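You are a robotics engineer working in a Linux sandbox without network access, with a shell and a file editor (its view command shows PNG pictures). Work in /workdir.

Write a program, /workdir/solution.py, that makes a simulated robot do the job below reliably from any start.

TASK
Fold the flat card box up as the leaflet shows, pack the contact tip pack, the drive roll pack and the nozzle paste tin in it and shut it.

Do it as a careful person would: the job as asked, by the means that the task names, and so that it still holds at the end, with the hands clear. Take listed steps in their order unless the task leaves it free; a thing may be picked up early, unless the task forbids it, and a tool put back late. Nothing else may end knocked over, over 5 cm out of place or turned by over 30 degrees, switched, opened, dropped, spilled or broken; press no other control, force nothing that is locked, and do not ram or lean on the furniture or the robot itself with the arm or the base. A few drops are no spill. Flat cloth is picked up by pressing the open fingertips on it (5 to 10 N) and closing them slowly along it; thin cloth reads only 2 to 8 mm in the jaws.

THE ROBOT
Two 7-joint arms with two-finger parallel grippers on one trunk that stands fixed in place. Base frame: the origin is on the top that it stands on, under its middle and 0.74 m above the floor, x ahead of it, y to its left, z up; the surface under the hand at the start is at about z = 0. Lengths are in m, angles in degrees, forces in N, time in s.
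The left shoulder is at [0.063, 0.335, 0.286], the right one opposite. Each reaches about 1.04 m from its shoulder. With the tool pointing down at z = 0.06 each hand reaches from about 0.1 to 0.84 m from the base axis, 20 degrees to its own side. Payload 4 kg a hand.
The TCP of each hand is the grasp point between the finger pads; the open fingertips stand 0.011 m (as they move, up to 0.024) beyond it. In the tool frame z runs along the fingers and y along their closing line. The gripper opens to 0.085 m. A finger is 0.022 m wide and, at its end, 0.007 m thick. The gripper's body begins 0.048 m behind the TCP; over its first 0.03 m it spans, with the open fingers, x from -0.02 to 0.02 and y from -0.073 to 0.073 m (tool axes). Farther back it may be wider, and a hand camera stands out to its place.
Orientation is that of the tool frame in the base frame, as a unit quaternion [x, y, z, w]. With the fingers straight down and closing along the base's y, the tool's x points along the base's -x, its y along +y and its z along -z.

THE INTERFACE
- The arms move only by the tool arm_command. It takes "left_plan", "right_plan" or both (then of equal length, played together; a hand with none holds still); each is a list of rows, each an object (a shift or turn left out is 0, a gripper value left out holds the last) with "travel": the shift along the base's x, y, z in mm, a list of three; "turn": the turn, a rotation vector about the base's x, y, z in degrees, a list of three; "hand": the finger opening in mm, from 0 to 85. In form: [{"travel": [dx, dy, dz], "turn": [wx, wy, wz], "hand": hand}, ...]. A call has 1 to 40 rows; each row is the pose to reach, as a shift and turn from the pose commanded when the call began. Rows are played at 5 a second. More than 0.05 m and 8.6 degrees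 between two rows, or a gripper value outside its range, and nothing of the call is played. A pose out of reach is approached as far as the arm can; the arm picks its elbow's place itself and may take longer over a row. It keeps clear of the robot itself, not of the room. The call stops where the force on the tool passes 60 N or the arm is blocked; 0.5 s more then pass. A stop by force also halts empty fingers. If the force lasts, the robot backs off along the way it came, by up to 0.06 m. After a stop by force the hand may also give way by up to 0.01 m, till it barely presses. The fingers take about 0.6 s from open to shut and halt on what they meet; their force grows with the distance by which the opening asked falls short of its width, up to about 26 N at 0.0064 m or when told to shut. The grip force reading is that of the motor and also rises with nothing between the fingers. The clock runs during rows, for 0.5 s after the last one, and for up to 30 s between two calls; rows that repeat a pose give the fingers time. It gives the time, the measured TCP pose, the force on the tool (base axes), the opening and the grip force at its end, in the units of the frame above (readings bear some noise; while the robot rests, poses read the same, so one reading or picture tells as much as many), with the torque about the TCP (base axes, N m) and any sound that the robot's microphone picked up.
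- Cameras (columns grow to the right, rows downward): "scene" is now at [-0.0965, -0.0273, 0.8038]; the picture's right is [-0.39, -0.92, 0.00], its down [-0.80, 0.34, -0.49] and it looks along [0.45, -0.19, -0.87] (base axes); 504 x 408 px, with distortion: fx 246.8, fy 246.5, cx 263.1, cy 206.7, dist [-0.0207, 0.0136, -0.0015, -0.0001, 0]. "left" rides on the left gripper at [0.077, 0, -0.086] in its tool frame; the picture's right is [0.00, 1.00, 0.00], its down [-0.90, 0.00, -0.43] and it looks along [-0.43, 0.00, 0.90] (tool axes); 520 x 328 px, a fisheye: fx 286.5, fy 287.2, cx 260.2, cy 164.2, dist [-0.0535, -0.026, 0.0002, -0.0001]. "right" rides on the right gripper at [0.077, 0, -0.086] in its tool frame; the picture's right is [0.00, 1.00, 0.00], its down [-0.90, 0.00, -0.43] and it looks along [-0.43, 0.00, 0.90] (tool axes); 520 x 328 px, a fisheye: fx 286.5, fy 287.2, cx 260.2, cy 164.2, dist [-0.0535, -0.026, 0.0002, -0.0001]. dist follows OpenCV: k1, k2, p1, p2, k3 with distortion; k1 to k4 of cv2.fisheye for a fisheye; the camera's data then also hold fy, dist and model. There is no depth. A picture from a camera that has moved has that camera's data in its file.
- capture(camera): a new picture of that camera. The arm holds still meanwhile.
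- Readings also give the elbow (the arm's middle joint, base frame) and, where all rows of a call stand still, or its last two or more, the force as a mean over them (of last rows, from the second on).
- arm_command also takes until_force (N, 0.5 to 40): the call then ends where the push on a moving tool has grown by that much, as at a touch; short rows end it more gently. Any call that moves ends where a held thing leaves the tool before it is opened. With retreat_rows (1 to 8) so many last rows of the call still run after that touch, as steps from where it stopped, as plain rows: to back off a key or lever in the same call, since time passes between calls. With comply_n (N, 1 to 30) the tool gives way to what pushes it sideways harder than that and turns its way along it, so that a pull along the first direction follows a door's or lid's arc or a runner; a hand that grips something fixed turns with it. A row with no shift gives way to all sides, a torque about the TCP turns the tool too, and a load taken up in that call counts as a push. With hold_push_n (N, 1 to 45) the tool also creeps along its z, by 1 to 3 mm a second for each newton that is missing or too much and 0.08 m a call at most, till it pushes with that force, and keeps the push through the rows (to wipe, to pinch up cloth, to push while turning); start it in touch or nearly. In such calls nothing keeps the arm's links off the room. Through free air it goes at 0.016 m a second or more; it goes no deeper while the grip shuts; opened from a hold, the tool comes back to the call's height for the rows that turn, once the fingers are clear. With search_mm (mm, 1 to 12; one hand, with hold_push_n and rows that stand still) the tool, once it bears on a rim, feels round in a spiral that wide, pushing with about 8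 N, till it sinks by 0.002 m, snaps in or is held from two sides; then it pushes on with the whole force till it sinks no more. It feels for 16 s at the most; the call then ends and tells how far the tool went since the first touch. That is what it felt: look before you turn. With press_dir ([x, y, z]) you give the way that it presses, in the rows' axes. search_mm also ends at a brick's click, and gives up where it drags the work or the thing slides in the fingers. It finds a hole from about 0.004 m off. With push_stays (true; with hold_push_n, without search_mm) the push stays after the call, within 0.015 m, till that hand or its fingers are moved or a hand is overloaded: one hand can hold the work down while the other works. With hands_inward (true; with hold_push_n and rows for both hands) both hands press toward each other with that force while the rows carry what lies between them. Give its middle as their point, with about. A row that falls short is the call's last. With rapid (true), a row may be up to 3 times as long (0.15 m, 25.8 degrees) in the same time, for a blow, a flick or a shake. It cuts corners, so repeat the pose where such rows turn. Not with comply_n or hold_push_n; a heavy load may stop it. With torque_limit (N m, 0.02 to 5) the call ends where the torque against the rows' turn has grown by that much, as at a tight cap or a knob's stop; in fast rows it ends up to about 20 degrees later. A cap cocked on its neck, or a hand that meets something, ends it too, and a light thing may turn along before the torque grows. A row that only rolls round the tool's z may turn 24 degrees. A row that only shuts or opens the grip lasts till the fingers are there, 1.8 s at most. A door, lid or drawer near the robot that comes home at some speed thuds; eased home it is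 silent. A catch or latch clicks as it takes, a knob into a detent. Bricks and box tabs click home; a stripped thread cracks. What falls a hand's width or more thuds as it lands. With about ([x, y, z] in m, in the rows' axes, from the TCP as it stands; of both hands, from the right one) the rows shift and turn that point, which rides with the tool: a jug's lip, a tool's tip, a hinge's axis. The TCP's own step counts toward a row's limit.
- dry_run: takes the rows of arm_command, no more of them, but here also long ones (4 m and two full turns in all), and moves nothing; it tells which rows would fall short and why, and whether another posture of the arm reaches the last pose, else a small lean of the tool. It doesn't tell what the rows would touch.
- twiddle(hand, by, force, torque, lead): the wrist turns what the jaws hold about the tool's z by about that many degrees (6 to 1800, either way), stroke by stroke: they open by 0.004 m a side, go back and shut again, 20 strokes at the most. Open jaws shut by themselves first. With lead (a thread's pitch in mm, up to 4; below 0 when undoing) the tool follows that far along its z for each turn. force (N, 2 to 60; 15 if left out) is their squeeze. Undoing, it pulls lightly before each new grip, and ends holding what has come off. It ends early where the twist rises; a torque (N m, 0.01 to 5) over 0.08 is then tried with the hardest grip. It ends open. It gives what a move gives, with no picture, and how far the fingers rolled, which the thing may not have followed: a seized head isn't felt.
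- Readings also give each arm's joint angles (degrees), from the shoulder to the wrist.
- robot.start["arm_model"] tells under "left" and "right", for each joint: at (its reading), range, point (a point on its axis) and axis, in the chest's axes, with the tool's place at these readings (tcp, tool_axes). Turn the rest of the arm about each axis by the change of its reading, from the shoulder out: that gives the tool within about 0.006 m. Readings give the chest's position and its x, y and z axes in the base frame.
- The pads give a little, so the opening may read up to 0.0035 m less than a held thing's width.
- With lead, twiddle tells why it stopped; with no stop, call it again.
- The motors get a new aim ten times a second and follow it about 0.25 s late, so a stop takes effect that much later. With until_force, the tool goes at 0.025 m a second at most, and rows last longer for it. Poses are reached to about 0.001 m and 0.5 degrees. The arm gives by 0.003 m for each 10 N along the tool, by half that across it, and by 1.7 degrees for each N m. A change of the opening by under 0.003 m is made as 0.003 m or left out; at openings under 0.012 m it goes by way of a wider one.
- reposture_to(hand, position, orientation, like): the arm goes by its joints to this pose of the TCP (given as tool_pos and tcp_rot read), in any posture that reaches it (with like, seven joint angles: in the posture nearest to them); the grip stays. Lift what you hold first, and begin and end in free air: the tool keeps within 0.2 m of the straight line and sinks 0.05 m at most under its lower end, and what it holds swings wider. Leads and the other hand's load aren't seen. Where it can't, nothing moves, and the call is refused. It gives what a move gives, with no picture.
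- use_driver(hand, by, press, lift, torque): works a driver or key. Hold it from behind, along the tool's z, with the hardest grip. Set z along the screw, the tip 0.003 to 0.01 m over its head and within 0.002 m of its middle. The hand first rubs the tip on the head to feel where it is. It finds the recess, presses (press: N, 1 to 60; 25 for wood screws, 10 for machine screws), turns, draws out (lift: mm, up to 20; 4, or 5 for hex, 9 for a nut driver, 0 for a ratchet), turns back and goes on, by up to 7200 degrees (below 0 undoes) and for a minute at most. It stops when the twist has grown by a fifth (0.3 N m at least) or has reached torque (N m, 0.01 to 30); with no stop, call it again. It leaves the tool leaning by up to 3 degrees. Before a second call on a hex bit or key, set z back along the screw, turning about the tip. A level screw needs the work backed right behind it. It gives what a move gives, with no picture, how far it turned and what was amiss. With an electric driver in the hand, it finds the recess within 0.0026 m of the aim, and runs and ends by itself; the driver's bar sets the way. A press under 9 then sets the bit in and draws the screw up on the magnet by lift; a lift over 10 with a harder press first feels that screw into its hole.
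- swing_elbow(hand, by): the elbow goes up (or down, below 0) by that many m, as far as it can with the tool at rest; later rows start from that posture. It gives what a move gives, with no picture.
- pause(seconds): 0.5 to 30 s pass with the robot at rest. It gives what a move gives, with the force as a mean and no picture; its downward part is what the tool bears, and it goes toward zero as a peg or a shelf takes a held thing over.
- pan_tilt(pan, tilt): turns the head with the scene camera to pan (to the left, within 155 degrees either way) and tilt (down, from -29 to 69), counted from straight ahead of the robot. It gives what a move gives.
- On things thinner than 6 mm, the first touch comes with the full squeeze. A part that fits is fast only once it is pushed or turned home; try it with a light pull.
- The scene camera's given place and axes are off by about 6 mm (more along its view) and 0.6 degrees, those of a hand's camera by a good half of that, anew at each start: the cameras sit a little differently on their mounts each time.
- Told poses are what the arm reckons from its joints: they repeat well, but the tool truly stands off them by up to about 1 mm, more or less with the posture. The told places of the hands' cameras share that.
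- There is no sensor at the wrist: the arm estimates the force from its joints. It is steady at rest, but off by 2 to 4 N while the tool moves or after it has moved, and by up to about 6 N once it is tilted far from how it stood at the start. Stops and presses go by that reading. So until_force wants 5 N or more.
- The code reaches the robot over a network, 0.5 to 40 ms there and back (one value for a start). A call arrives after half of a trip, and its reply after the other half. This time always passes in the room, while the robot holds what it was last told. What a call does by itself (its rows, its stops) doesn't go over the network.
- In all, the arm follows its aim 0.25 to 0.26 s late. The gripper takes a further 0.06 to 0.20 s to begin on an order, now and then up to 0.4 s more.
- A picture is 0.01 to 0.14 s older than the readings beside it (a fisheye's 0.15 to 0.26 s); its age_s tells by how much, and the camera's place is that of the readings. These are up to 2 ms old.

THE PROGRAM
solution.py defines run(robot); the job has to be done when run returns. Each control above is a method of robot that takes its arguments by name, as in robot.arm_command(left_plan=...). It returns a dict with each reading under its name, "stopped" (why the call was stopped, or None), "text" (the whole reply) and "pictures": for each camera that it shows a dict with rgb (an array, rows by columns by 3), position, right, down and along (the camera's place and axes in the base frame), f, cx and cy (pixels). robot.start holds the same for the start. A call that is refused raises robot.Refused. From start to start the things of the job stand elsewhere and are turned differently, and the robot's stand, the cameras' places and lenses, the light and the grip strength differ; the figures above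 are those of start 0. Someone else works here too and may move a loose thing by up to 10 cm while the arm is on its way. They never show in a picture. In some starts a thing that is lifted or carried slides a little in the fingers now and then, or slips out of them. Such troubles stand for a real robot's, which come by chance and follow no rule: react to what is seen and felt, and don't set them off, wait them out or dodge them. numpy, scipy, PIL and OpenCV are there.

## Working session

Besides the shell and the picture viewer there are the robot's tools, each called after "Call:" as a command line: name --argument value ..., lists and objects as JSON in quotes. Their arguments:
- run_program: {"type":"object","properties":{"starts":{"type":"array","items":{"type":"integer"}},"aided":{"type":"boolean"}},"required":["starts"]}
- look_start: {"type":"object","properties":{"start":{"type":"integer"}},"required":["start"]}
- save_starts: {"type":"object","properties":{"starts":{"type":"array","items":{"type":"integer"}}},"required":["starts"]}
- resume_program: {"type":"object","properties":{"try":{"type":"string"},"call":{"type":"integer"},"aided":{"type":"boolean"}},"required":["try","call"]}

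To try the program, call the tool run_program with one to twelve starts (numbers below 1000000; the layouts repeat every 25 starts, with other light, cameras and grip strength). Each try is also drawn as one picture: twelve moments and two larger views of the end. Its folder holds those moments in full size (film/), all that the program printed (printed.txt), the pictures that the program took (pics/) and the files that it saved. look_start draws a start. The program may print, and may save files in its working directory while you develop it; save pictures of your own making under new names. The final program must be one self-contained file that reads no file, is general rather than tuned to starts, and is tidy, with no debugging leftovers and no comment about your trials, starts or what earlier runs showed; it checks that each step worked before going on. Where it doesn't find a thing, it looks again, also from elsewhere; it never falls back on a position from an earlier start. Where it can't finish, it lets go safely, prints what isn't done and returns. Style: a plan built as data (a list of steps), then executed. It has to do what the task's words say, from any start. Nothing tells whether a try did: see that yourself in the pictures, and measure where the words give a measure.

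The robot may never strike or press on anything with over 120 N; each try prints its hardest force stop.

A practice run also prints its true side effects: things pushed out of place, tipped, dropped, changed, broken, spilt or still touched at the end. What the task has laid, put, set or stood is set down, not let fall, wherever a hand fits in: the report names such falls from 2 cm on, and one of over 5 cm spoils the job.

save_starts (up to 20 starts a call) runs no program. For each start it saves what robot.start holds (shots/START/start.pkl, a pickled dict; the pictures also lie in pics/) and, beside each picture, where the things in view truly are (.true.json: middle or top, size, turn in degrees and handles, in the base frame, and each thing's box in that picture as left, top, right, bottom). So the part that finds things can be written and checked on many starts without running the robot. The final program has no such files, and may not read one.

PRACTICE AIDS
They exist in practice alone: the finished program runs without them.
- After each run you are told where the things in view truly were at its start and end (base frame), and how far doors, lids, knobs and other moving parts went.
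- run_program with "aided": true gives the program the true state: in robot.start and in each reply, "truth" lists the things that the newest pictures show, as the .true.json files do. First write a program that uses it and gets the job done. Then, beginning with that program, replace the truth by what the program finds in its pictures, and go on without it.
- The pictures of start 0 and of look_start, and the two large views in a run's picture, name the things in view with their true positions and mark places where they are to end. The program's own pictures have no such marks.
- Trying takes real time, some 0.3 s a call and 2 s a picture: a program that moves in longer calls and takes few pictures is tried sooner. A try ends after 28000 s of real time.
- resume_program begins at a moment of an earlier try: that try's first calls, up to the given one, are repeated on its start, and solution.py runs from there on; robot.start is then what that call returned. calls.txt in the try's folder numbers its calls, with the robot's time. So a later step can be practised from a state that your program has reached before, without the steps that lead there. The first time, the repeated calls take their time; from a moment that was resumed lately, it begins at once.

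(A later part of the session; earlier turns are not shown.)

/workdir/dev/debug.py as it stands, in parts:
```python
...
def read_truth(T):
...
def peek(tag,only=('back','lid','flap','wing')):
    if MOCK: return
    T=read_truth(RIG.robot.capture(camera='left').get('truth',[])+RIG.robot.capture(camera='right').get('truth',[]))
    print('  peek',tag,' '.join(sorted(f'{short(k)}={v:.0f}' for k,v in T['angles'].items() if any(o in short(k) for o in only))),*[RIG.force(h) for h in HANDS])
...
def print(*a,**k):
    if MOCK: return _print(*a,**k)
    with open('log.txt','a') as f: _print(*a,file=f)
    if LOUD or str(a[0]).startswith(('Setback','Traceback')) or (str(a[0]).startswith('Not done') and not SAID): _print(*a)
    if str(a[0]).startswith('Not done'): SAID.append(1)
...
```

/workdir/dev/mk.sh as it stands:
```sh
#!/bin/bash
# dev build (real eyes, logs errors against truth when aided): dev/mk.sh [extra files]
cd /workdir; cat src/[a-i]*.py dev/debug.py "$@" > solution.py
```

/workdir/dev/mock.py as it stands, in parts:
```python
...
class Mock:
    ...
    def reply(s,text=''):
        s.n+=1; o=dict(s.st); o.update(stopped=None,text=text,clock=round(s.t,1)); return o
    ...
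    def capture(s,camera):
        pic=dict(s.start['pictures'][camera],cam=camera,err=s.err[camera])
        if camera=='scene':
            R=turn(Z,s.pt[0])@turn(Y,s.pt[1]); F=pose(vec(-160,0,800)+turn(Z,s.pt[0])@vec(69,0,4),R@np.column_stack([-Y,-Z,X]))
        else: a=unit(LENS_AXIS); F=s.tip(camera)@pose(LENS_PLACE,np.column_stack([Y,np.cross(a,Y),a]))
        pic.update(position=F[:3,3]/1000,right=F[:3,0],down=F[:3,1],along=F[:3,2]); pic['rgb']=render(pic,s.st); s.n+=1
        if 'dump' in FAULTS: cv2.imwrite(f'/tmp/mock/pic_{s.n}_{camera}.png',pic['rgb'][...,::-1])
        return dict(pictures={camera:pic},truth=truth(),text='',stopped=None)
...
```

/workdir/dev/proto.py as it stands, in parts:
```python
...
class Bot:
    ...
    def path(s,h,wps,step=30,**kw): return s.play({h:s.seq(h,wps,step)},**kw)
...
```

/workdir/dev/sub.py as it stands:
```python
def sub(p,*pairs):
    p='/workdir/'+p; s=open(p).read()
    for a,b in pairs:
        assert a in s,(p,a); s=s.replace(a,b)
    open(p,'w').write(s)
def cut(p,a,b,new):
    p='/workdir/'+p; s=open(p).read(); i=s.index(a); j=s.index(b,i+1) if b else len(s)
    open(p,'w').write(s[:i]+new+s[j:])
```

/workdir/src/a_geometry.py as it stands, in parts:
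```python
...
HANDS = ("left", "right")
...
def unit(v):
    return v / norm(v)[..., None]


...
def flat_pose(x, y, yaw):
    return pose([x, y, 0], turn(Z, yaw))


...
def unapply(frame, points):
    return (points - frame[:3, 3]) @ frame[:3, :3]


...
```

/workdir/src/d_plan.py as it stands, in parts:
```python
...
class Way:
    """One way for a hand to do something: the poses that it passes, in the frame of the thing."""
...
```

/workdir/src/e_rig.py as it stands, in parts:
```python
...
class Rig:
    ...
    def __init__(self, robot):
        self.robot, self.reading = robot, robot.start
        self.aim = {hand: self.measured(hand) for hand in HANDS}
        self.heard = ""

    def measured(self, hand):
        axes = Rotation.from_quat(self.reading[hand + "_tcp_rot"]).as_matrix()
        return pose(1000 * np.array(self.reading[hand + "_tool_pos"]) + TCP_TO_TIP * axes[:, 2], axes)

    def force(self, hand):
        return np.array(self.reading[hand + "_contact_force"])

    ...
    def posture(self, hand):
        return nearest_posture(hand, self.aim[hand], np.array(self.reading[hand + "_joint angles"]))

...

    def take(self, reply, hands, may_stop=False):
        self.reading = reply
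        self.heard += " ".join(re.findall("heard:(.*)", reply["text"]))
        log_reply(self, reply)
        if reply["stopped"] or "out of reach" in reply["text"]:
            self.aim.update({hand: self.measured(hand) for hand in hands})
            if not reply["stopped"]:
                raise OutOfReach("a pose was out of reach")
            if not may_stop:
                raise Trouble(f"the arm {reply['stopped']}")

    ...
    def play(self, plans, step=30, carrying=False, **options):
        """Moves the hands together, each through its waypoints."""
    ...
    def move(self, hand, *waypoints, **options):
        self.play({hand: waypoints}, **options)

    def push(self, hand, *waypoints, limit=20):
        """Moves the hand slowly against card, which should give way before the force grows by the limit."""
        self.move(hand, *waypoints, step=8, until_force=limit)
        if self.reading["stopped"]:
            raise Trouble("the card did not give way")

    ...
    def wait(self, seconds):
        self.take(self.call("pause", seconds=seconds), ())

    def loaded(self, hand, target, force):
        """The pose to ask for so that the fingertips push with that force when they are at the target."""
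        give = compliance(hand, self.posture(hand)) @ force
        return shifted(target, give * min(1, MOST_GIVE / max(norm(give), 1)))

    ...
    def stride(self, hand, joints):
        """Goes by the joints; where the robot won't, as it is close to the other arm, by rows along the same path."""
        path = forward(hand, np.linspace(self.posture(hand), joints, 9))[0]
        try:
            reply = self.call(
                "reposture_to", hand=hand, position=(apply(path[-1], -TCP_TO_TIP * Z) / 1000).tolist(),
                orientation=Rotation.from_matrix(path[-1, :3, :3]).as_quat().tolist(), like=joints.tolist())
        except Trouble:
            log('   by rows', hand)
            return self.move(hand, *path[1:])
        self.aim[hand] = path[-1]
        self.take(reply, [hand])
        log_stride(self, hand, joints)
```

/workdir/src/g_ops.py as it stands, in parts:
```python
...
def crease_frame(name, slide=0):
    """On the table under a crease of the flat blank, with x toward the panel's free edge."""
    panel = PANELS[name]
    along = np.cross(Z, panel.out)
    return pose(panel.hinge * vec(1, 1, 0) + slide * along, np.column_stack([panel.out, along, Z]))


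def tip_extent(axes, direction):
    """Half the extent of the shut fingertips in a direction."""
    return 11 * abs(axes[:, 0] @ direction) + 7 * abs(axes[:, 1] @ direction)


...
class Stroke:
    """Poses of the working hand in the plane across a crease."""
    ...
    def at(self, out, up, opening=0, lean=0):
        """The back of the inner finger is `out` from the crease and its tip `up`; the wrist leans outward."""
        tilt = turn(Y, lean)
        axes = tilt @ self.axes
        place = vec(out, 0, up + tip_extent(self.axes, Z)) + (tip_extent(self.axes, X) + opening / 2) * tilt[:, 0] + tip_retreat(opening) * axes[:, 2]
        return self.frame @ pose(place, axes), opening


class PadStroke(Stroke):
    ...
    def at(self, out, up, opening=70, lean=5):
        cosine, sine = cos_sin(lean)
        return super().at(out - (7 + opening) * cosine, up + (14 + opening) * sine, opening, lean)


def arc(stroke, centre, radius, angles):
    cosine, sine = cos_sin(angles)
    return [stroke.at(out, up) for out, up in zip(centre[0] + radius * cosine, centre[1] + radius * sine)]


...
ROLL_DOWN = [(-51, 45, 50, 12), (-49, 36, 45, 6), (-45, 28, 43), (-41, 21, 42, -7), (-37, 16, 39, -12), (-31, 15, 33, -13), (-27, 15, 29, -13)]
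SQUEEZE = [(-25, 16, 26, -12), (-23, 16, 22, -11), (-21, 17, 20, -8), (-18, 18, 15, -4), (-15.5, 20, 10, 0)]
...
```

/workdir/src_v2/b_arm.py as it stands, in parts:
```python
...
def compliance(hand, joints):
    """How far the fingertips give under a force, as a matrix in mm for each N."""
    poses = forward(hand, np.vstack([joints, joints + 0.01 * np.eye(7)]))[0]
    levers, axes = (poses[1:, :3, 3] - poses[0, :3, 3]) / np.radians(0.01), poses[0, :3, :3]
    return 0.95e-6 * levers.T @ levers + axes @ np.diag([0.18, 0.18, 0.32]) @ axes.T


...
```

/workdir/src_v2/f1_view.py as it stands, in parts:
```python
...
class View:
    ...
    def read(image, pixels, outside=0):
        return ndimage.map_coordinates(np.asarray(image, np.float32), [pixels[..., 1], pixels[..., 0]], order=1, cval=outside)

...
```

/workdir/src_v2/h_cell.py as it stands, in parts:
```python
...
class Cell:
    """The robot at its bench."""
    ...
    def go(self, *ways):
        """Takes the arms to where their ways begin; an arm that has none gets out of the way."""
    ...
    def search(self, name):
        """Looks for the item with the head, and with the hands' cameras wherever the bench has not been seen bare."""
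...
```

```bash
cd /workdir; cat > dev/e.py <<'E'
def exp(robot):
    global RIG,LOUD
    LOUD=True
    cell=Cell(robot); rig=RIG=cell.rig
    T=read_truth(robot.capture(camera='left').get('truth',[])+robot.capture(camera='right').get('truth',[])+robot.capture(camera='scene').get('truth',[]))
    hand=min(HANDS,key=lambda h:rig.force(h)[2]); box=T['box']@flat_pose(0,OFF,0)
    x=unapply(box,rig.aim[hand][:3,3])[0]
    frame=crease_frame('front',round(x/15)*15); 
    if abs(frame[0,3]-x)>8: frame=crease_frame('front',-round(x/15)*15)
    stroke=Stroke(Way(None,0,0,{'frame':frame,'axes':(box@frame)[:3,:3].T@rig.aim[hand][:3,:3]}),box)
    W=('front','top','inner')
    def pk(tag):
        peek(tag,W); print('      at',unapply(stroke.frame,rig.measured(hand)[:3,3]-(rig.aim[hand][:3,3]-stroke.frame[:3,3])),'F',rig.force(hand)@stroke.frame[:3,:3],'w',round(rig.opening(hand),1))
    pk('start')
    rig.move(hand, stroke.at(118, 6))
    rig.move(hand, stroke.at(103, 6), *arc(stroke, (0, -20), 96, np.arange(20, 66, 5)), step=8)
    for part in PARTS:
        rig.push(hand,*[stroke.at(*p) for p in part],limit=32); pk(part[-1])
    def astride(up, opening):
        return stroke.at(-10.5 - opening / 2, up, opening)
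    rig.move(hand, *[(stroke.at(*point)[0], 0) for point in SQUEEZE], step=8); pk('squeezed')
    for opening in (7, 5, 8):
        rig.move(hand, *[astride(20, opening)] * 4, astride(11, opening), astride(11, opening), step=3)
        pk(('lock',opening))
        if rig.heard.count("click") >= 2:
            break
        rig.move(hand, *[astride(14, 15)] * 2, astride(20, 15))
    rig.move(hand, *[astride(14, 30)] * 2, astride(85, 30)); pk('end')
OFF=0
PARTS=[[(25,68),(8,69),(-10,68)],[(-16,62)],[(-19,56)],[(-25,53),(-29,48),(-29,48)],[(-30,60)],[(-33,62,30),(-35,62,52,4)],[(-35,58,52,15),(-43,52,50,15)],ROLL_DOWN[:3],ROLL_DOWN[3:]]
_run=exp
E
dev/mk.sh dev/e.py
```

```text
(no output)
```

Call:
resume_program --try "071_start7" --call 264 --aided true

```text
start 7: the program ran to its end; ended at 473 s after 52 calls; force stops 0; side effects: spares box is still touched; picture: runs/072_start7/film.png
truly, at the start (base frame, m): flat card box middle [0.283, -0.417, 0.002], turned 28.0 degrees; contact tip pack middle [0.497, -0.547, 0.009], turned -136.0 degrees; flat card box inside top [0.282, -0.416, 0.003], turned 28.0 degrees; drive roll pack middle [0.608, -0.633, 0.009], turned 99.0 degrees; nozzle paste tin middle [0.424, -0.653, 0.01], turned -11.0 degrees; flat card box inner wall middle [0.359, -0.561, 0.002], turned to -0.0 degrees (shut 90.0, open 0.0); leaflet middle [0.538, -0.102, 0.133], turned -32.0 degrees; flat card box wall top middle [0.345, -0.535, 0.002], turned to -0.0 degrees (shut 90.0, open 0.0); flat card box front wall middle [0.331, -0.509, 0.002], turned to -0.0 degrees (shut 90.0, open 0.0); flat card box right front ear middle [0.431, -0.455, 0.002], turned to -0.0 degrees (shut 90.0, open 0.0); flat card box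 left front ear middle [0.231, -0.561, 0.002], turned to -0.0 degrees (shut 90.0, open 0.0); flat card box right side middle [0.382, -0.364, 0.002], turned to -0.0 degrees (shut 90.0, open 0.0); flat card box left side middle [0.183, -0.471, 0.002], turned to -0.0 degrees (shut 90.0, open 0.0); flat card box back wall middle [0.234, -0.326, 0.002], turned to -0.0 degrees (shut 90.0, open 0.0); flat card box right back ear middle [0.334, -0.274, 0.002], turned to 0.0 degrees (shut 90.0, open 0.0)
truly, at the end (base frame, m): flat card box middle [0.312, -0.412, 0.001], turned 136.0 degrees; contact tip pack middle [0.497, -0.547, 0.009], turned -136.0 degrees; flat card box inside top [0.31, -0.413, 0.003], turned 136.0 degrees; drive roll pack middle [0.608, -0.633, 0.009], turned 99.0 degrees; nozzle paste tin middle [0.424, -0.653, 0.01], turned -11.0 degrees; flat card box inner wall middle [0.372, -0.349, 0.061], turned to 74.5 degrees (shut 90.0, open 0.0); flat card box left back ear middle [0.302, -0.503, 0.027], turned to 92.3 degrees (shut 90.0, open 0.0); flat card box right back ear middle [0.221, -0.425, 0.027], turned to 92.5 degrees (shut 90.0, open 0.0); flat card box wall top middle [0.388, -0.333, 0.047], turned to 28.2 degrees (shut 90.0, open 0.0); flat card box back wall middle [0.24, -0.486, 0.002], turned to 0.2 degrees (shut 90.0, open 0.0); flat card box left side middle [0.373, -0.471, 0.028], turned to 91.6 degrees (shut 90.0, open 0.0); flat card box front wall middle [0.376, -0.345, 0.023], turned to 52.1 degrees (shut 90.0, open 0.0); flat card box right side middle [0.25, -0.352, 0.028], turned to 91.6 degrees (shut 90.0, open 0.0); flat card box left front ear middle [0.403, -0.398, 0.027], turned to 89.4 degrees (shut 90.0, open 0.0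); flat card box lid middle [0.172, -0.557, 0.002], turned to -0.3 degrees (shut 90.0, open 0.0); flat card box left lid wing middle [0.244, -0.63, 0.002], turned to 0.1 degrees (shut 90.0, open 0.0)
truly, parts that move: flat card box inner wall turns from 90 (shut) to 0 (open) degrees: -0 at the start, -0 to 138.6 on the way, 74.5 at the end; flat card box wall top turns from 90 (shut) to 0 (open) degrees: -0 at the start, -0 to 56.2 on the way, 28.2 at the end; flat card box front wall turns from 90 (shut) to 0 (open) degrees: -0 at the start, -0.1 to 90.7 on the way, 52.1 at the end; flat card box right front ear turns from 90 (shut) to 0 (open) degrees: -0 at the start, -71.4 to 172 on the way, 89.8 at the end; flat card box left front ear turns from 90 (shut) to 0 (open) degrees: -0 at the start, -72.6 to 172 on the way, 89.4 at the end; flat card box right side turns from 90 (shut) to 0 (open) degrees: -0 at the start, -0 to 158.8 on the way, 91.6 at the end; flat card box left side turns from 90 (shut) to 0 (open) degrees: -0 at the start, -0 to 159.2 on the way, 91.6 at the end; flat card box back wall turns from 90 (shut) to 0 (open) degrees: -0 at the start, -0.3 to 0.2 on the way, 0.2 at the end
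  peek start front=-0 inner=29 top=7 [-3.1 -0.6  1.3] [-2.3 -0.3 33.9]
      at [0. 0. 0.] F [-2.6  1.8  1.3] w 0.0
  peek (-10, 68) front=71 inner=63 top=22 [-1.2  2.1  3.4] [-2.2 -0.1 33.7]
      at [-1.5 -0.1  2.6] F [0.7 2.3 3.4] w 0.0
  peek (-16, 62) front=75 inner=70 top=23 [-2.   2.   4.7] [-2.2 -0.2 33.7]
      at [-2.1 -0.2  3.9] F [0.  2.8 4.7] w 0.0
  peek (-19, 56) front=78 inner=80 top=23 [-2.7  2.2  5.8] [-2.2 -0.1 33.7]
      at [-2.8 -0.3  4.6] F [-0.3  3.5  5.8] w 0.0
  peek (-29, 48) front=90 inner=88 top=23 [-2.7  1.1  6.2] [-2.1 -0.1 33.6]
      at [-4.4 -0.3  5.6] F [-1.1  2.7  6.2] w 0.0
  peek (-30, 60) front=89 inner=74 top=18 [-1.3  0.1  2.1] [-2.2 -0.2 33.6]
      at [-2.9 -0.4  1.8] F [-0.8  1.   2.1] w 0.0
  peek (-35, 62, 52, 4) front=88 inner=73 top=17 [ 0.2 -1.5  2.1] [-2.2 -0.2 33.7]
      at [-0.6 -0.6  1.7] F [-0.9 -1.2  2.1] w 52.5
  peek (-43, 52, 50, 15) front=90 inner=84 top=21 [1.1 2.2 3.8] [-2.2 -0.1 33.6]
      at [-0.1 -0.   1. ] F [2.3 0.7 3.8] w 49.6
  peek (-45, 28, 43) front=89 inner=110 top=21 [-2.7  0.5  3.7] [-1.9  0.1 33.7]
      at [-1.3  0.4  0.8] F [-1.5  2.3  3.7] w 43.5
  peek (-27, 15, 29, -13) front=90 inner=138 top=15 [-3.1 -4.8  1. ] [-1.8  0.5 33.9]
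      at [-2.2 -0.2 -4.5] F [-5.6 -1.1  1. ] w 34.4
  peek squeezed front=91 inner=131 top=37 [-3.6 -4.3 -1.5] [-1.3  1.2 33.8]
      at [-2.3  0.9 -7.5] F [-5.6 -0.4 -1.5] w 16.8
  peek ('lock', 7) front=91 inner=123 top=55 [-5.8  5.  -0.3] [-1.   1.3 33.8]
      at [0.9 0.8 1.4] F [-0.4  7.6 -0.3] w 10.4
  peek ('lock', 5) front=91 inner=122 top=56 [-1.9  5.7  9.3] [-0.9  1.3 33.7]
      at [ 1.1 -1.6  8.1] F [2.8 5.3 9.3] w 9.6
  peek ('lock', 8) front=90 inner=122 top=55 [-5.2  9.1  9.9] [-1.   1.2 33.7]
      at [ 0.6 -0.3  7.6] F [ 2.9 10.1  9.9] w 10.4
  peek end front=52 inner=74 top=28 [-1.6 -0.7  1.6] [-1.   1.1 33.6]
      at [ 0.5 -0.4 -0. ] F [-1.6  0.7  1.6] w 30.1
```

```bash
cd /workdir; python3 - <<'E'
import re
s=open('dev/e.py').read()
a=s.index("    for part in PARTS:"); b=s.index("    def astride")
s=s[:a]+'''    def go(*pts,**k): rig.move(hand,*[stroke.at(*p) for p in pts],**k); pk(pts[-1])
    go((20,80),(-12,86),(-22,84),step=12)
    go((10,86),(45,80),(54,60),(52,34),step=16)
    rig.move(hand,*arc(stroke,(0,0),45,(35,48,60,72,84)),stroke.at(2,46),step=8); pk('upright')
    go((2,63),(-4,64),step=6)
    for out,up,fo,fz in IRON:
        rig.move(hand,rig.loaded(hand,stroke.at(out,up)[0],fo*stroke.out+fz*Z),step=4); pk((out,up,fo,fz))
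    rig.wait(2)
    for part in PARTS:
        rig.push(hand,*[stroke.at(*p) for p in part],limit=32); pk(part[-1])
'''+s[b:]
s=s.replace("unapply(stroke.frame,rig.measured(hand)[:3,3]-(rig.aim[hand][:3,3]-stroke.frame[:3,3]))","unapply(stroke.frame,rig.measured(hand)[:3,3])[::2]-(7,tip_extent(stroke.axes,Z))")
s=re.sub(r"PARTS=.*","IRON=[(-5,63,-9,-6),(-9,60,-10,-12),(-12,56,-8,-18)]\nPARTS=[[(-16,58),(-30,58)],[(-33,62,30),(-35,62,52,4)],[(-35,58,52,15),(-43,52,50,15)],ROLL_DOWN[:3],ROLL_DOWN[3:]]",s)
open('dev/e.py','w').write(s)
E
dev/mk.sh dev/e.py
```

```text
(no output)
```

Call:
resume_program --try "071_start7" --call 264 --aided true

```text
start 7: the program ran to its end; ended at 487 s after 63 calls; force stops 0; side effects: spares box is still touched; picture: runs/073_start7/film.png
truly, at the start (base frame, m): flat card box middle [0.283, -0.417, 0.002], turned 28.0 degrees; contact tip pack middle [0.497, -0.547, 0.009], turned -136.0 degrees; flat card box inside top [0.282, -0.416, 0.003], turned 28.0 degrees; drive roll pack middle [0.608, -0.633, 0.009], turned 99.0 degrees; nozzle paste tin middle [0.424, -0.653, 0.01], turned -11.0 degrees; flat card box inner wall middle [0.359, -0.561, 0.002], turned to -0.0 degrees (shut 90.0, open 0.0); leaflet middle [0.538, -0.102, 0.133], turned -32.0 degrees; flat card box wall top middle [0.345, -0.535, 0.002], turned to -0.0 degrees (shut 90.0, open 0.0); flat card box front wall middle [0.331, -0.509, 0.002], turned to -0.0 degrees (shut 90.0, open 0.0); flat card box right front ear middle [0.431, -0.455, 0.002], turned to -0.0 degrees (shut 90.0, open 0.0); flat card box left front ear middle [0.231, -0.561, 0.002], turned to -0.0 degrees (shut 90.0, open 0.0); flat card box right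 side middle [0.382, -0.364, 0.002], turned to -0.0 degrees (shut 90.0, open 0.0); flat card box left side middle [0.183, -0.471, 0.002], turned to -0.0 degrees (shut 90.0, open 0.0); flat card box back wall middle [0.234, -0.326, 0.002], turned to -0.0 degrees (shut 90.0, open 0.0); flat card box right back ear middle [0.334, -0.274, 0.002], turned to 0.0 degrees (shut 90.0, open 0.0)
truly, at the end (base frame, m): flat card box middle [0.316, -0.408, 0.002], turned 134.0 degrees; contact tip pack middle [0.497, -0.547, 0.009], turned -136.0 degrees; flat card box inside top [0.315, -0.409, 0.003], turned 134.0 degrees; drive roll pack middle [0.608, -0.633, 0.009], turned 99.0 degrees; nozzle paste tin middle [0.424, -0.653, 0.01], turned -11.0 degrees; flat card box inner wall middle [0.379, -0.347, 0.062], turned to 72.6 degrees (shut 90.0, open 0.0); flat card box left back ear middle [0.304, -0.499, 0.027], turned to 92.1 degrees (shut 90.0, open 0.0); flat card box back wall middle [0.243, -0.48, 0.002], turned to 0.0 degrees (shut 90.0, open 0.0); flat card box right back ear middle [0.225, -0.418, 0.027], turned to 92.3 degrees (shut 90.0, open 0.0); flat card box wall top middle [0.395, -0.331, 0.047], turned to 28.6 degrees (shut 90.0, open 0.0); flat card box left side middle [0.376, -0.469, 0.028], turned to 91.7 degrees (shut 90.0, open 0.0); flat card box front wall middle [0.383, -0.343, 0.023], turned to 52.0 degrees (shut 90.0, open 0.0); flat card box right side middle [0.256, -0.347, 0.028], turned to 91.5 degrees (shut 90.0, open 0.0); flat card box left front ear middle [0.408, -0.397, 0.027], turned to 89.5 degrees (shut 90.0, open 0.0); flat card box lid middle [0.173, -0.549, 0.002], turned to -0.0 degrees (shut 90.0, open 0.0); flat card box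 left lid wing middle [0.242, -0.624, 0.002], turned to 0.1 degrees (shut 90.0, open 0.0)
truly, parts that move: flat card box inner wall turns from 90 (shut) to 0 (open) degrees: -0 at the start, -0 to 126.7 on the way, 72.6 at the end; flat card box wall top turns from 90 (shut) to 0 (open) degrees: -0 at the start, -0 to 56.3 on the way, 28.6 at the end; flat card box front wall turns from 90 (shut) to 0 (open) degrees: -0 at the start, -0 to 90.7 on the way, 52 at the end; flat card box right front ear turns from 90 (shut) to 0 (open) degrees: -0 at the start, -0 to 89.8 on the way, 89.8 at the end; flat card box left front ear turns from 90 (shut) to 0 (open) degrees: -0 at the start, -0 to 95.5 on the way, 89.5 at the end; flat card box right side turns from 90 (shut) to 0 (open) degrees: -0 at the start, -0 to 91.6 on the way, 91.5 at the end; flat card box left side turns from 90 (shut) to 0 (open) degrees: -0 at the start, -0 to 91.7 on the way, 91.7 at the end; flat card box back wall turns from 90 (shut) to 0 (open) degrees: -0 at the start, -0 to 0.9 on the way, 0 at the end
  peek start front=-0 inner=29 top=7 [-3.1 -0.6  1.3] [-2.3 -0.3 33.9]
      at [126.7  80.2] F [-2.6  1.8  1.3] w 0.0
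  peek (-22, 84) front=76 inner=51 top=17 [-0.8  0.8  2.6] [-2.2 -0.2 33.8]
      at [-22.4  84.7] F [0.  1.1 2.6] w 0.0
  peek (52, 34) front=23 inner=62 top=20 [-0.9  3.7  5.8] [-2.2 -0.2 33.7]
      at [55.3 36.9] F [2.  3.2 5.8] w 0.0
  peek upright front=73 inner=87 top=22 [-2.1  8.3 17.6] [-2.4 -0.3 33.4]
      at [ 4.3 59.6] F [ 4.5  7.3 17.6] w 0.0
  peek (-4, 64) front=82 inner=62 top=14 [0.9 1.2 2.5] [-2.4 -0.4 33.7]
      at [-3.7 64.4] F [1.5 0.2 2.5] w 0.0
  peek (-5, 63, -9, -6) front=90 inner=66 top=15 [2.4 1.3 5.9] [-2.3 -0.3 33.6]
      at [-14.1  63.1] F [ 2.6 -0.8  5.9] w 0.0
  peek (-9, 60, -10, -12) front=91 inner=72 top=22 [ 3.6  4.2 13.3] [-2.2 -0.3 33.4]
      at [-15.3  61.2] F [ 5.5  0.3 13.3] w 0.0
  peek (-12, 56, -8, -18) front=91 inner=74 top=46 [ 2.3  2.2 19.3] [-2.2 -0.4 33.4]
      at [-18.3  57.8] F [ 3.2 -0.1 19.3] w 0.0
  peek (-30, 58) front=76 inner=75 top=32 [-0.1 -0.5  1.2] [-2.2 -0.2 33.8]
      at [-30.6  58.7] F [-0.4 -0.3  1.2] w 0.0
  peek (-35, 62, 52, 4) front=73 inner=75 top=30 [-1.8 -0.9  2. ] [-2.2 -0.2 33.9]
      at [-10.   56.1] F [-1.9  0.7  2. ] w 52.5
  peek (-43, 52, 50, 15) front=81 inner=80 top=33 [-0.3  0.8  2.4] [-2.2 -0.1 33.7]
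      at [-20.1  40.4] F [0.4 0.8 2.4] w 49.6
  peek (-45, 28, 43) front=89 inner=94 top=39 [-1.4 -0.4  3.2] [-1.9  0.1 33.7]
      at [-25.8  26.5] F [-1.3  0.7  3.2] w 41.9
   ! 470.6 stopped in row 4 (left hand): the held thing left the tool; the commanded pose is now the measured one
  peek (-27, 15, 29, -13) front=90 inner=123 top=37 [-2.4 -1.  -0.5] [-0.6  0.8  4.3]
      at [-12.8  20.3] F [-2.4  1.  -0.5] w 28.8
  peek squeezed front=91 inner=126 top=49 [-1.  -2.7  2.6] [-1.4  1.7  4.7]
      at [-10.5  23.2] F [-2.6 -1.2  2.6] w 11.2
  peek ('lock', 7) front=90 inner=122 top=56 [-4.2  5.7 15.4] [-1.   1.8  4.1]
      at [-9.7 22.3] F [ 1.2  7.  15.4] w 9.9
  peek ('lock', 5) front=91 inner=122 top=56 [-2.1  5.9  7.8] [-1.7  0.5  4.9]
      at [-9.1 19.3] F [2.8 5.6 7.8] w 9.6
  peek ('lock', 8) front=90 inner=122 top=54 [-1.1  5.1  6.1] [-1.3 -0.5  5.4]
      at [-9.5 18.1] F [2.9 4.3 6.1] w 10.9
  peek end front=52 inner=73 top=29 [-2.3 -0.6  0.3] [-1.2  0.8  5.4]
      at [-10.4  86.4] F [-2.   1.2  0.3] w 29.6
```

```bash
cd /workdir; python3 - <<'E'
import re
s=open('dev/e.py').read()
a=s.index("    go((20,80)"); b=s.index("    for part in PARTS:")
s=s[:a]+'''    go((20,80),(-12,86),(-30,80),step=12)
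    go((10,88),(50,84,0,10),(72,60,0,24),(62,26,0,24),step=16)
    go((42,24,0,24),(26,39,0,24),(10,46,0,24),(1,48,0,24),step=8)
    go((1,64,0,24),(-7,66,0,24),step=6)
    for out,up,lean,fo,fz in IRON:
        rig.move(hand,rig.loaded(hand,stroke.at(out,up,0,lean)[0],fo*stroke.out+fz*Z),step=4); pk((out,up,fo,fz))
    rig.wait(3); pk('dwell')
'''+s[b:]
s=re.sub(r"IRON=.*","IRON=[(-8,65,22,-4,-10),(-10,60,14,-5,-24),(-12,56,2,-3,-28),(-13,54,-8,0,-28)]",s)
s=s.replace("[(-16,58),(-30,58)]","[(-14,58),(-30,58)]")
open('dev/e.py','w').write(s)
E
dev/mk.sh dev/e.py
```

```text
(no output)
```

Call:
resume_program --try "071_start7" --call 264 --aided true

```text
start 7: the program ran to its end; ended at 489 s after 67 calls; force stops 0; side effects: spares box is still touched; picture: runs/074_start7/film.png
truly, at the start (base frame, m): flat card box middle [0.283, -0.417, 0.002], turned 28.0 degrees; contact tip pack middle [0.497, -0.547, 0.009], turned -136.0 degrees; flat card box inside top [0.282, -0.416, 0.003], turned 28.0 degrees; drive roll pack middle [0.608, -0.633, 0.009], turned 99.0 degrees; nozzle paste tin middle [0.424, -0.653, 0.01], turned -11.0 degrees; flat card box inner wall middle [0.359, -0.561, 0.002], turned to -0.0 degrees (shut 90.0, open 0.0); leaflet middle [0.538, -0.102, 0.133], turned -32.0 degrees; flat card box wall top middle [0.345, -0.535, 0.002], turned to -0.0 degrees (shut 90.0, open 0.0); flat card box front wall middle [0.331, -0.509, 0.002], turned to -0.0 degrees (shut 90.0, open 0.0); flat card box right front ear middle [0.431, -0.455, 0.002], turned to -0.0 degrees (shut 90.0, open 0.0); flat card box left front ear middle [0.231, -0.561, 0.002], turned to -0.0 degrees (shut 90.0, open 0.0); flat card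 box right side middle [0.382, -0.364, 0.002], turned to -0.0 degrees (shut 90.0, open 0.0); flat card box left side middle [0.183, -0.471, 0.002], turned to -0.0 degrees (shut 90.0, open 0.0); flat card box back wall middle [0.234, -0.326, 0.002], turned to -0.0 degrees (shut 90.0, open 0.0); flat card box right back ear middle [0.334, -0.274, 0.002], turned to 0.0 degrees (shut 90.0, open 0.0)
truly, at the end (base frame, m): flat card box middle [0.309, -0.417, 0.001], turned 136.0 degrees; contact tip pack middle [0.497, -0.547, 0.009], turned -136.0 degrees; flat card box inside top [0.308, -0.418, 0.003], turned 136.0 degrees; drive roll pack middle [0.608, -0.633, 0.009], turned 99.0 degrees; nozzle paste tin middle [0.424, -0.653, 0.01], turned -11.0 degrees; flat card box left back ear middle [0.3, -0.508, 0.028], turned to 92.3 degrees (shut 90.0, open 0.0); flat card box inner wall middle [0.386, -0.337, 0.052], turned to 9.9 degrees (shut 90.0, open 0.0); flat card box right back ear middle [0.218, -0.429, 0.028], turned to 92.5 degrees (shut 90.0, open 0.0); flat card box back wall middle [0.237, -0.491, 0.002], turned to 0.2 degrees (shut 90.0, open 0.0); flat card box left side middle [0.371, -0.477, 0.028], turned to 90.4 degrees (shut 90.0, open 0.0); flat card box right front ear middle [0.319, -0.325, 0.028], turned to 90.1 degrees (shut 90.0, open 0.0); flat card box wall top middle [0.395, -0.327, 0.025], turned to 84.8 degrees (shut 90.0, open 0.0); flat card box right side middle [0.247, -0.357, 0.028], turned to 90.4 degrees (shut 90.0, open 0.0); flat card box front wall middle [0.379, -0.344, 0.012], turned to 22.6 degrees (shut 90.0, open 0.0); flat card box left front ear middle [0.4, -0.404, 0.028], turned to 91.9 degrees (shut 90.0, open 0.0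); flat card box lid middle [0.169, -0.562, 0.001], turned to -0.3 degrees (shut 90.0, open 0.0)
truly, parts that move: flat card box inner wall turns from 90 (shut) to 0 (open) degrees: -0 at the start, -11 to 54.9 on the way, 9.9 at the end; flat card box wall top turns from 90 (shut) to 0 (open) degrees: -0 at the start, -0 to 145.4 on the way, 84.8 at the end; flat card box front wall turns from 90 (shut) to 0 (open) degrees: -0 at the start, -0.2 to 90.8 on the way, 22.6 at the end; flat card box right front ear turns from 90 (shut) to 0 (open) degrees: -0 at the start, -0 to 101.6 on the way, 90.1 at the end; flat card box left front ear turns from 90 (shut) to 0 (open) degrees: -0 at the start, -0 to 101.5 on the way, 91.9 at the end; flat card box right side turns from 90 (shut) to 0 (open) degrees: -0 at the start, -0 to 91.8 on the way, 90.4 at the end; flat card box left side turns from 90 (shut) to 0 (open) degrees: -0 at the start, -0 to 91.3 on the way, 90.4 at the end; flat card box back wall turns from 90 (shut) to 0 (open) degrees: -0 at the start, -0 to 0.2 on the way, 0.2 at the end
 [-3.1 -0.6  1.3] [-2.3 -0.3 33.9]
      at [126.7  80.2] F [-2.6  1.8  1.3] w 0.0
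  peek (-30, 80) front=81 inner=53 top=18 [-1.1  0.   2.7] [-2.3 -0.1 33.6]
      at [-31.1  80.7] F [-0.8  0.8  2.7] w 0.0
  peek (62, 26, 0, 24) front=29 inner=45 top=13 [ 3.  -0.2  3.2] [-2.2 -0.1 33.8]
      at [62.7 25.1] F [ 1.9 -2.3  3.2] w 0.0
  peek (1, 48, 0, 24) front=90 inner=30 top=9 [ 3.4  4.7 -1.1] [-2.2 -0.2 33.7]
      at [ 2.7 44.2] F [ 5.7  0.8 -1.1] w 0.0
  peek (-7, 66, 0, 24) front=90 inner=31 top=12 [2.2 5.  1.6] [-2.3 -0.2 33.6]
      at [-6.4 63.7] F [5.1 1.9 1.6] w 0.0
  peek (-8, 65, -4, -10) front=91 inner=38 top=19 [ 3.8  5.5 10.2] [-2.3 -0.3 33.5]
      at [-8.7 62.6] F [ 6.6  1.1 10.2] w 0.0
  peek (-10, 60, -5, -24) front=91 inner=38 top=51 [ 3.5  3.  23. ] [-2.2 -0.4 33.3]
      at [-13.7  59.6] F [ 4.6 -0.4 23. ] w 0.0
  peek (-12, 56, -3, -28) front=90 inner=32 top=97 [ 2.3 -3.2 21.1] [-1.9  0.  33.2]
      at [-16.9  53.7] F [-0.7 -3.9 21.1] w 0.0
  peek (-13, 54, 0, -28) front=90 inner=32 top=97 [-1.  -4.1 21.4] [-2.2  0.  32.8]
      at [-17.6  53.3] F [-3.6 -2.1 21.4] w 0.0
  peek dwell front=90 inner=32 top=97 [-1.6 -4.3 21.7] [-2.   0.1 33.3]
      at [-17.5  53.3] F [-4.2 -1.8 21.7] w 0.0
  peek (-30, 58) front=76 inner=34 top=69 [-1.1  1.   1.8] [-2.1  0.1 33.8]
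      at [-30.3  58.1] F [-0.   1.5  1.8] w 0.0
  peek (-35, 62, 52, 4) front=51 inner=30 top=56 [-0.5 -0.3  1.9] [-2.1  0.1 33.8]
      at [-9.8 56. ] F [-0.6  0.2  1.9] w 52.5
  peek (-43, 52, 50, 15) front=43 inner=29 top=91 [ 1.9 14.8 15. ] [-1.2  0.7 33.6]
      at [-9.5 49.6] F [12.   8.9 15. ] w 52.5
  peek (-45, 28, 43) front=44 inner=18 top=100 [ 2.2 17.7 23.8] [-2.1 -0.8 33.4]
      at [-10.7  43. ] F [14.3 10.7 23.8] w 47.7
  peek (-27, 15, 29, -13) front=44 inner=14 top=103 [-2.2 15.3 28.3] [-2.6 -1.2 33.3]
      at [-3.5 40.5] F [ 9.5 12.2 28.3] w 33.3
  peek squeezed front=-0 inner=10 top=125 [11.5 17.6  4.6] [-7.4 -4.8 34.8]
      at [14.4 18.4] F [20.6  4.   4.6] w 24.0
  peek ('lock', 7) front=-0 inner=-3 top=138 [ 8.3 20.1 13.7] [-7.7 -5.2 34.5]
      at [12.8 17.2] F [20.2  8.  13.7] w 24.0
  peek ('lock', 5) front=-0 inner=-9 top=144 [ 7.7 19.7 13.8] [-8.  -5.5 34.5]
      at [12.3 17.2] F [19.5  8.1 13.8] w 23.7
  peek ('lock', 8) front=-0 inner=-11 top=145 [ 7.5 18.7 13.5] [-8.3 -5.8 34.5]
      at [12.1 17. ] F [18.7  7.6 13.5] w 23.2
  peek end front=23 inner=10 top=85 [-2.1 -0.1  0. ] [-8.  -5.6 34.8]
      at [-11.2  84.3] F [-1.5  1.4  0. ] w 29.6
```

```bash
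cd /workdir; python3 - <<'E'
import re,sys
sys.path.insert(0,'dev')
from sub import sub
s=open('dev/e.py').read()
s=s.replace("go((10,88),(50,84,0,10),(72,60,0,24),(62,26,0,24),step=16)","go((10,88),(50,90,0,8),(84,80,0,16),(84,46,0,24),(62,26,0,24),step=16)")
s=re.sub(r"IRON=.*","IRON=[(-8,65,22,-4,-10),(-9,60,14,-4,-24),(-10,56,2,-2,-28)]",s)
s=re.sub(r"PARTS=.*","PARTS=[[(-16,59)],[(-17,60,24),(-17,60,48),(-17,60,70)],[(-17,59,70,20)],[(-18,59,54,20),(-24,58,44,20)],[(-38,54,46,16),(-47,49,48,13)],ROLL_DOWN[:3],ROLL_DOWN[3:]]",s)
open('dev/e.py','w').write(s)
sub('src/e_rig.py',('''            let_go = re.search(r"row (\\d+).*held thing left", reply["stopped"] or "")
            self.take(reply, plans, "until_force" in options or (let_go and not carrying))
            if let_go:
''','''            let_go, idle = re.search(r"row (\\d+).*held thing left", reply["stopped"] or ""), {
                hand: [self.aim[hand]] for hand in HANDS if hand not in plans}
            self.take(reply, "until_force" in options or (let_go and not carrying))
            if let_go:
                if idle:
                    self.play(idle, 8)
'''),
('''    def take(self, reply, hands, may_stop=False):
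''','''    def take(self, reply, may_stop=False):
'''),
('''            self.aim.update({hand: self.measured(hand) for hand in hands})
''','''            self.aim = {hand: self.measured(hand) for hand in HANDS}
'''),
('seconds=seconds), ())','seconds=seconds))'),('self.take(reply, [hand])','self.take(reply)'))
E
grep -n "\.take(" src/*.py dev/mock.py; grep -h "out of reach" -r runs/0[67]*/log.txt | cut -c1-220 | head -3; grep -h "stopped in row" -r runs/0[67]*/log.txt | sed 's/.*stopped in row [0-9]*//' | cut -c1-200 | sort | uniq -c | sort -rn | head -8
```

```text
src/e_rig.py:81:            self.take(reply, "until_force" in options or (let_go and not carrying))
src/e_rig.py:107:        self.take(self.call("pause", seconds=seconds))
src/e_rig.py:163:        self.take(reply)
src/f3_eyes.py:28:        self.rig.take(self.rig.call("pan_tilt", pan=float(np.clip(pan, -150, 150)), tilt=float(min(tilt, 68))), ())
   ! 454.1 right hand out of reach, approached as far as the arm can: row 10 (row 10: the arm would meet the other arm; short by 0.019 m and 0.0 degrees)
   ! 456.3 left hand out of reach, approached as far as the arm can: row 8 (row 8: the arm would meet the other arm; short by 0.014 m and 0.0 degrees)
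Setback: the arm stopped: out of reach
      9  (left hand): the held thing left the tool; the commanded pose is now the measured one
      6  (right hand): the held thing left the tool; the commanded pose is now the measured one
      6  (right hand): the force on the tool passed its limit at 71 N (the readings are from after the stop); the commanded pose is now the measured one
      2  (right hand): the force on the tool passed its limit at 79 N (the readings are from after the stop); the commanded pose is now the measured one
      2  (right hand): the force on the tool passed its limit at 70 N (the readings are from after the stop); the commanded pose is now the measured one
      2  (right hand): the force on the tool passed its limit at 68 N (the readings are from after the stop); the commanded pose is now the measured one
      2  (right hand): the force on the tool passed its limit at 67 N (the readings are from after the stop); the commanded pose is now the measured one
      2  (right hand): the force on the tool passed its limit at 65 N (the readings are from after the stop); the commanded pose is now the measured one
```

```bash
cd /workdir; python3 - <<'E'
import re,sys
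sys.path.insert(0,'dev')
from sub import sub
sub('src/e_rig.py',('self.take(reply, "until_force"','self.take(reply, plans, "until_force"'),
('def take(self, reply, may_stop=False)','def take(self, reply, hands=(), may_stop=False)'),
('''            self.aim = {hand: self.measured(hand) for hand in HANDS}
            if not reply''','''            self.aim.update({hand: self.measured(hand) for hand in (HANDS if reply["stopped"] else hands)})
            if not reply'''),
('self.take(reply)\n','self.take(reply, [hand])\n'))
sub('src/f3_eyes.py',('min(tilt, 68))), ())','min(tilt, 68))))'))
sub('dev/e.py',("pk('end')\n","pk('end')\n    rig.move(hand,stroke.at(-12,85,0)); rig.move(hand,stroke.at(-12,40,0),step=6,until_force=8); pk('until')\n"))
E
dev/mk.sh dev/e.py
```

```text
(no output)
```

Call:
resume_program --try "071_start7" --call 264 --aided true

```text
start 7: the program ran to its end; ended at 487 s after 67 calls; force stops 0; side effects: spares box is still touched; spares box roll is still touched; picture: runs/075_start7/film.png
truly, at the start (base frame, m): flat card box middle [0.283, -0.417, 0.002], turned 28.0 degrees; contact tip pack middle [0.497, -0.547, 0.009], turned -136.0 degrees; flat card box inside top [0.282, -0.416, 0.003], turned 28.0 degrees; drive roll pack middle [0.608, -0.633, 0.009], turned 99.0 degrees; nozzle paste tin middle [0.424, -0.653, 0.01], turned -11.0 degrees; flat card box inner wall middle [0.359, -0.561, 0.002], turned to -0.0 degrees (shut 90.0, open 0.0); leaflet middle [0.538, -0.102, 0.133], turned -32.0 degrees; flat card box wall top middle [0.345, -0.535, 0.002], turned to -0.0 degrees (shut 90.0, open 0.0); flat card box front wall middle [0.331, -0.509, 0.002], turned to -0.0 degrees (shut 90.0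, open 0.0); flat card box right front ear middle [0.431, -0.455, 0.002], turned to -0.0 degrees (shut 90.0, open 0.0); flat card box left front ear middle [0.231, -0.561, 0.002], turned to -0.0 degrees (shut 90.0, open 0.0); flat card box right side middle [0.382, -0.364, 0.002], turned to -0.0 degrees (shut 90.0, open 0.0); flat card box left side middle [0.183, -0.471, 0.002], turned to -0.0 degrees (shut 90.0, open 0.0); flat card box back wall middle [0.234, -0.326, 0.002], turned to -0.0 degrees (shut 90.0, open 0.0); flat card box right back ear middle [0.334, -0.274, 0.002], turned to 0.0 degrees (shut 90.0, open 0.0)
truly, at the end (base frame, m): flat card box middle [0.311, -0.412, 0.002], turned 136.0 degrees; contact tip pack middle [0.497, -0.547, 0.009], turned -136.0 degrees; flat card box inside top [0.31, -0.413, 0.003], turned 136.0 degrees; drive roll pack middle [0.608, -0.633, 0.009], turned 99.0 degrees; nozzle paste tin middle [0.424, -0.653, 0.01], turned -11.0 degrees; flat card box wall top middle [0.362, -0.359, 0.055], turned to 81.1 degrees (shut 90.0, open 0.0); flat card box inner wall middle [0.359, -0.362, 0.029], turned to 98.0 degrees (shut 90.0, open 0.0); flat card box front wall middle [0.364, -0.357, 0.028], turned to 89.6 degrees (shut 90.0, open 0.0); flat card box left back ear middle [0.301, -0.503, 0.027], turned to 92.3 degrees (shut 90.0, open 0.0); flat card box right back ear middle [0.22, -0.424, 0.028], turned to 92.5 degrees (shut 90.0, open 0.0); flat card box back wall middle [0.239, -0.486, 0.002], turned to 0.1 degrees (shut 90.0, open 0.0); flat card box left side middle [0.373, -0.472, 0.028], turned to 91.2 degrees (shut 90.0, open 0.0); flat card box left front ear middle [0.403, -0.399, 0.027], turned to 89.6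 degrees (shut 90.0, open 0.0); flat card box right side middle [0.249, -0.352, 0.028], turned to 91.0 degrees (shut 90.0, open 0.0); flat card box lid middle [0.171, -0.557, 0.001], turned to -0.2 degrees (shut 90.0, open 0.0); flat card box left lid wing middle [0.242, -0.63, 0.001], turned to 0.1 degrees (shut 90.0, open 0.0)
truly, parts that move: flat card box inner wall turns from 90 (shut) to 0 (open) degrees: -0 at the start, -0 to 109.7 on the way, 98 at the end; flat card box wall top turns from 90 (shut) to 0 (open) degrees: -0 at the start, -0 to 97.6 on the way, 81.1 at the end; flat card box front wall turns from 90 (shut) to 0 (open) degrees: -0 at the start, -0 to 90.7 on the way, 89.6 at the end; flat card box right front ear turns from 90 (shut) to 0 (open) degrees: -0 at the start, -0 to 89.8 on the way, 89.8 at the end; flat card box left front ear turns from 90 (shut) to 0 (open) degrees: -0 at the start, -0 to 95.2 on the way, 89.6 at the end; flat card box right side turns from 90 (shut) to 0 (open) degrees: -0 at the start, -0 to 91.3 on the way, 91 at the end; flat card box left side turns from 90 (shut) to 0 (open) degrees: -0 at the start, -0 to 91.3 on the way, 91.2 at the end; flat card box back wall turns from 90 (shut) to 0 (open) degrees: -0 at the start, -0 to 0.2 on the way, 0.1 at the end
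=52 top=18 [-0.9  0.5  2.4] [-2.2 -0.1 33.7]
      at [-30.4  81. ] F [-0.3  1.   2.4] w 0.0
  peek (62, 26, 0, 24) front=41 inner=35 top=11 [1.2 2.  1.4] [-2.1  0.  33.6]
      at [61.3 23.4] F [2.3 0.5 1.4] w 0.0
  peek (1, 48, 0, 24) front=90 inner=30 top=9 [ 4.   4.3 -1.1] [-2.3 -0.2 33.7]
      at [ 2.7 44.2] F [ 5.9  0.1 -1.1] w 0.0
  peek (-7, 66, 0, 24) front=90 inner=30 top=12 [2.8 4.5 1.6] [-2.3 -0.2 33.7]
      at [-6.2 63.7] F [5.2 1.1 1.6] w 0.0
  peek (-8, 65, -4, -10) front=91 inner=38 top=19 [5.2 4.8 9.4] [-2.2 -0.2 33.4]
      at [-8.8 62.7] F [ 7.1 -0.4  9.4] w 0.0
  peek (-9, 60, -4, -24) front=91 inner=44 top=39 [ 3.6  3.4 23.4] [-2.3 -0.3 33.3]
      at [-12.6  60.7] F [ 4.9 -0.2 23.4] w 0.0
  peek (-10, 56, -2, -28) front=88 inner=33 top=97 [ 1.  -3.  20.2] [-2.  -0.1 33.8]
      at [-14.5  54.1] F [-1.5 -2.8 20.2] w 0.0
  peek dwell front=88 inner=33 top=97 [ 0.4 -2.1 21.5] [-2.   0.1 33.3]
      at [-14.7  53.9] F [-1.2 -1.7 21.5] w 0.0
  peek (-16, 59) front=76 inner=33 top=67 [-1.2  0.6  0.8] [-2.1  0.1 33.7]
      at [-17.   59.7] F [-0.4  1.3  0.8] w 0.0
  peek (-17, 60, 70) front=58 inner=38 top=73 [-2.5 -0.5  2.1] [-2.1  0.  34. ]
      at [16.8 53.3] F [-2.1  1.5  2.1] w 70.4
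  peek (-17, 59, 70, 20) front=59 inner=39 top=74 [-0.1  1.3  2.1] [-2.  0. 34.]
      at [12.5 38.4] F [0.9 1.  2.1] w 70.4
  peek (-24, 58, 44, 20) front=64 inner=40 top=74 [1.6 1.6 0.7] [-1.   0.8 34. ]
      at [-4.4 46.4] F [ 2.3 -0.   0.7] w 44.5
  peek (-47, 49, 48, 13) front=84 inner=38 top=71 [1.  3.7 2.6] [-0.9  0.8 33.8]
      at [-24.7  40.5] F [3.4 1.9 2.6] w 48.0
  peek (-45, 28, 43) front=88 inner=45 top=86 [-1.9 -0.3  2.6] [-1.   0.6 34.1]
      at [-25.1  26.5] F [-1.5  1.2  2.6] w 43.2
   ! 475.1 stopped in row 4 (left hand): the held thing left the tool; the commanded pose is now the measured one
  peek (-27, 15, 29, -13) front=90 inner=60 top=98 [-3.3 -2.9  3.1] [-0.8  1.3  6.8]
      at [-14.4  22.3] F [-4.4  0.4  3.1] w 29.6
  peek squeezed front=90 inner=110 top=70 [-1.5 -0.4  4.6] [-0.8  0.7  6.9]
      at [-9.9 23.8] F [-1.3  0.8  4.6] w 9.1
   ! 481.8 heard: click, click
  peek ('lock', 7) front=90 inner=100 top=80 [-3.6  5.  12.8] [-1.   1.2  6.8]
      at [-9.6 21.7] F [ 1.1  6.1 12.8] w 9.6
  peek end front=90 inner=99 top=80 [-1.7 -0.1  0.5] [-1.   1.2  7. ]
      at [-10.4  84.1] F [-1.3  1.2  0.5] w 30.1
  peek until front=90 inner=98 top=81 [-2.7  0.7  1.8] [-1.4  2.   1.7]
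      at [-12.5  56.4] F [-1.4  2.4  1.8] w 0.0
```

```bash
cd /workdir
python3 - <<'E'
import re,sys
sys.path.insert(0,'dev')
from sub import sub
s=open('dev/e.py').read()
a=s.index("    for out,up,lean,fo,fz in IRON"); b=s.index("    for part in PARTS:")
s=s[:a]+'''    force=-8*stroke.out-33*Z
    give=unit(compliance(hand,rig.posture(hand))@force); print('give',give@stroke.frame[:3,:3],compliance(hand,rig.posture(hand))@force)
    before=rig.aim[hand]
    rig.move(hand,*[stroke.at(-7,66,0,24)]*5,stroke.at(-7,64,0,12),*[stroke.at(-7,62,0,2)]*12,step=3,hold_push_n=float(force@give),press_dir=give.tolist()); print(rig.reading['text'][-300:]); pk('pushed')
    rig.wait(1); pk('after')
    a=rig.aim[hand]; rig.move(hand,a); pk('same')
    return
'''+s[b:]
open('dev/e2.py','w').write(s)
E
dev/mk.sh dev/e2.py
```

```text
(no output)
```

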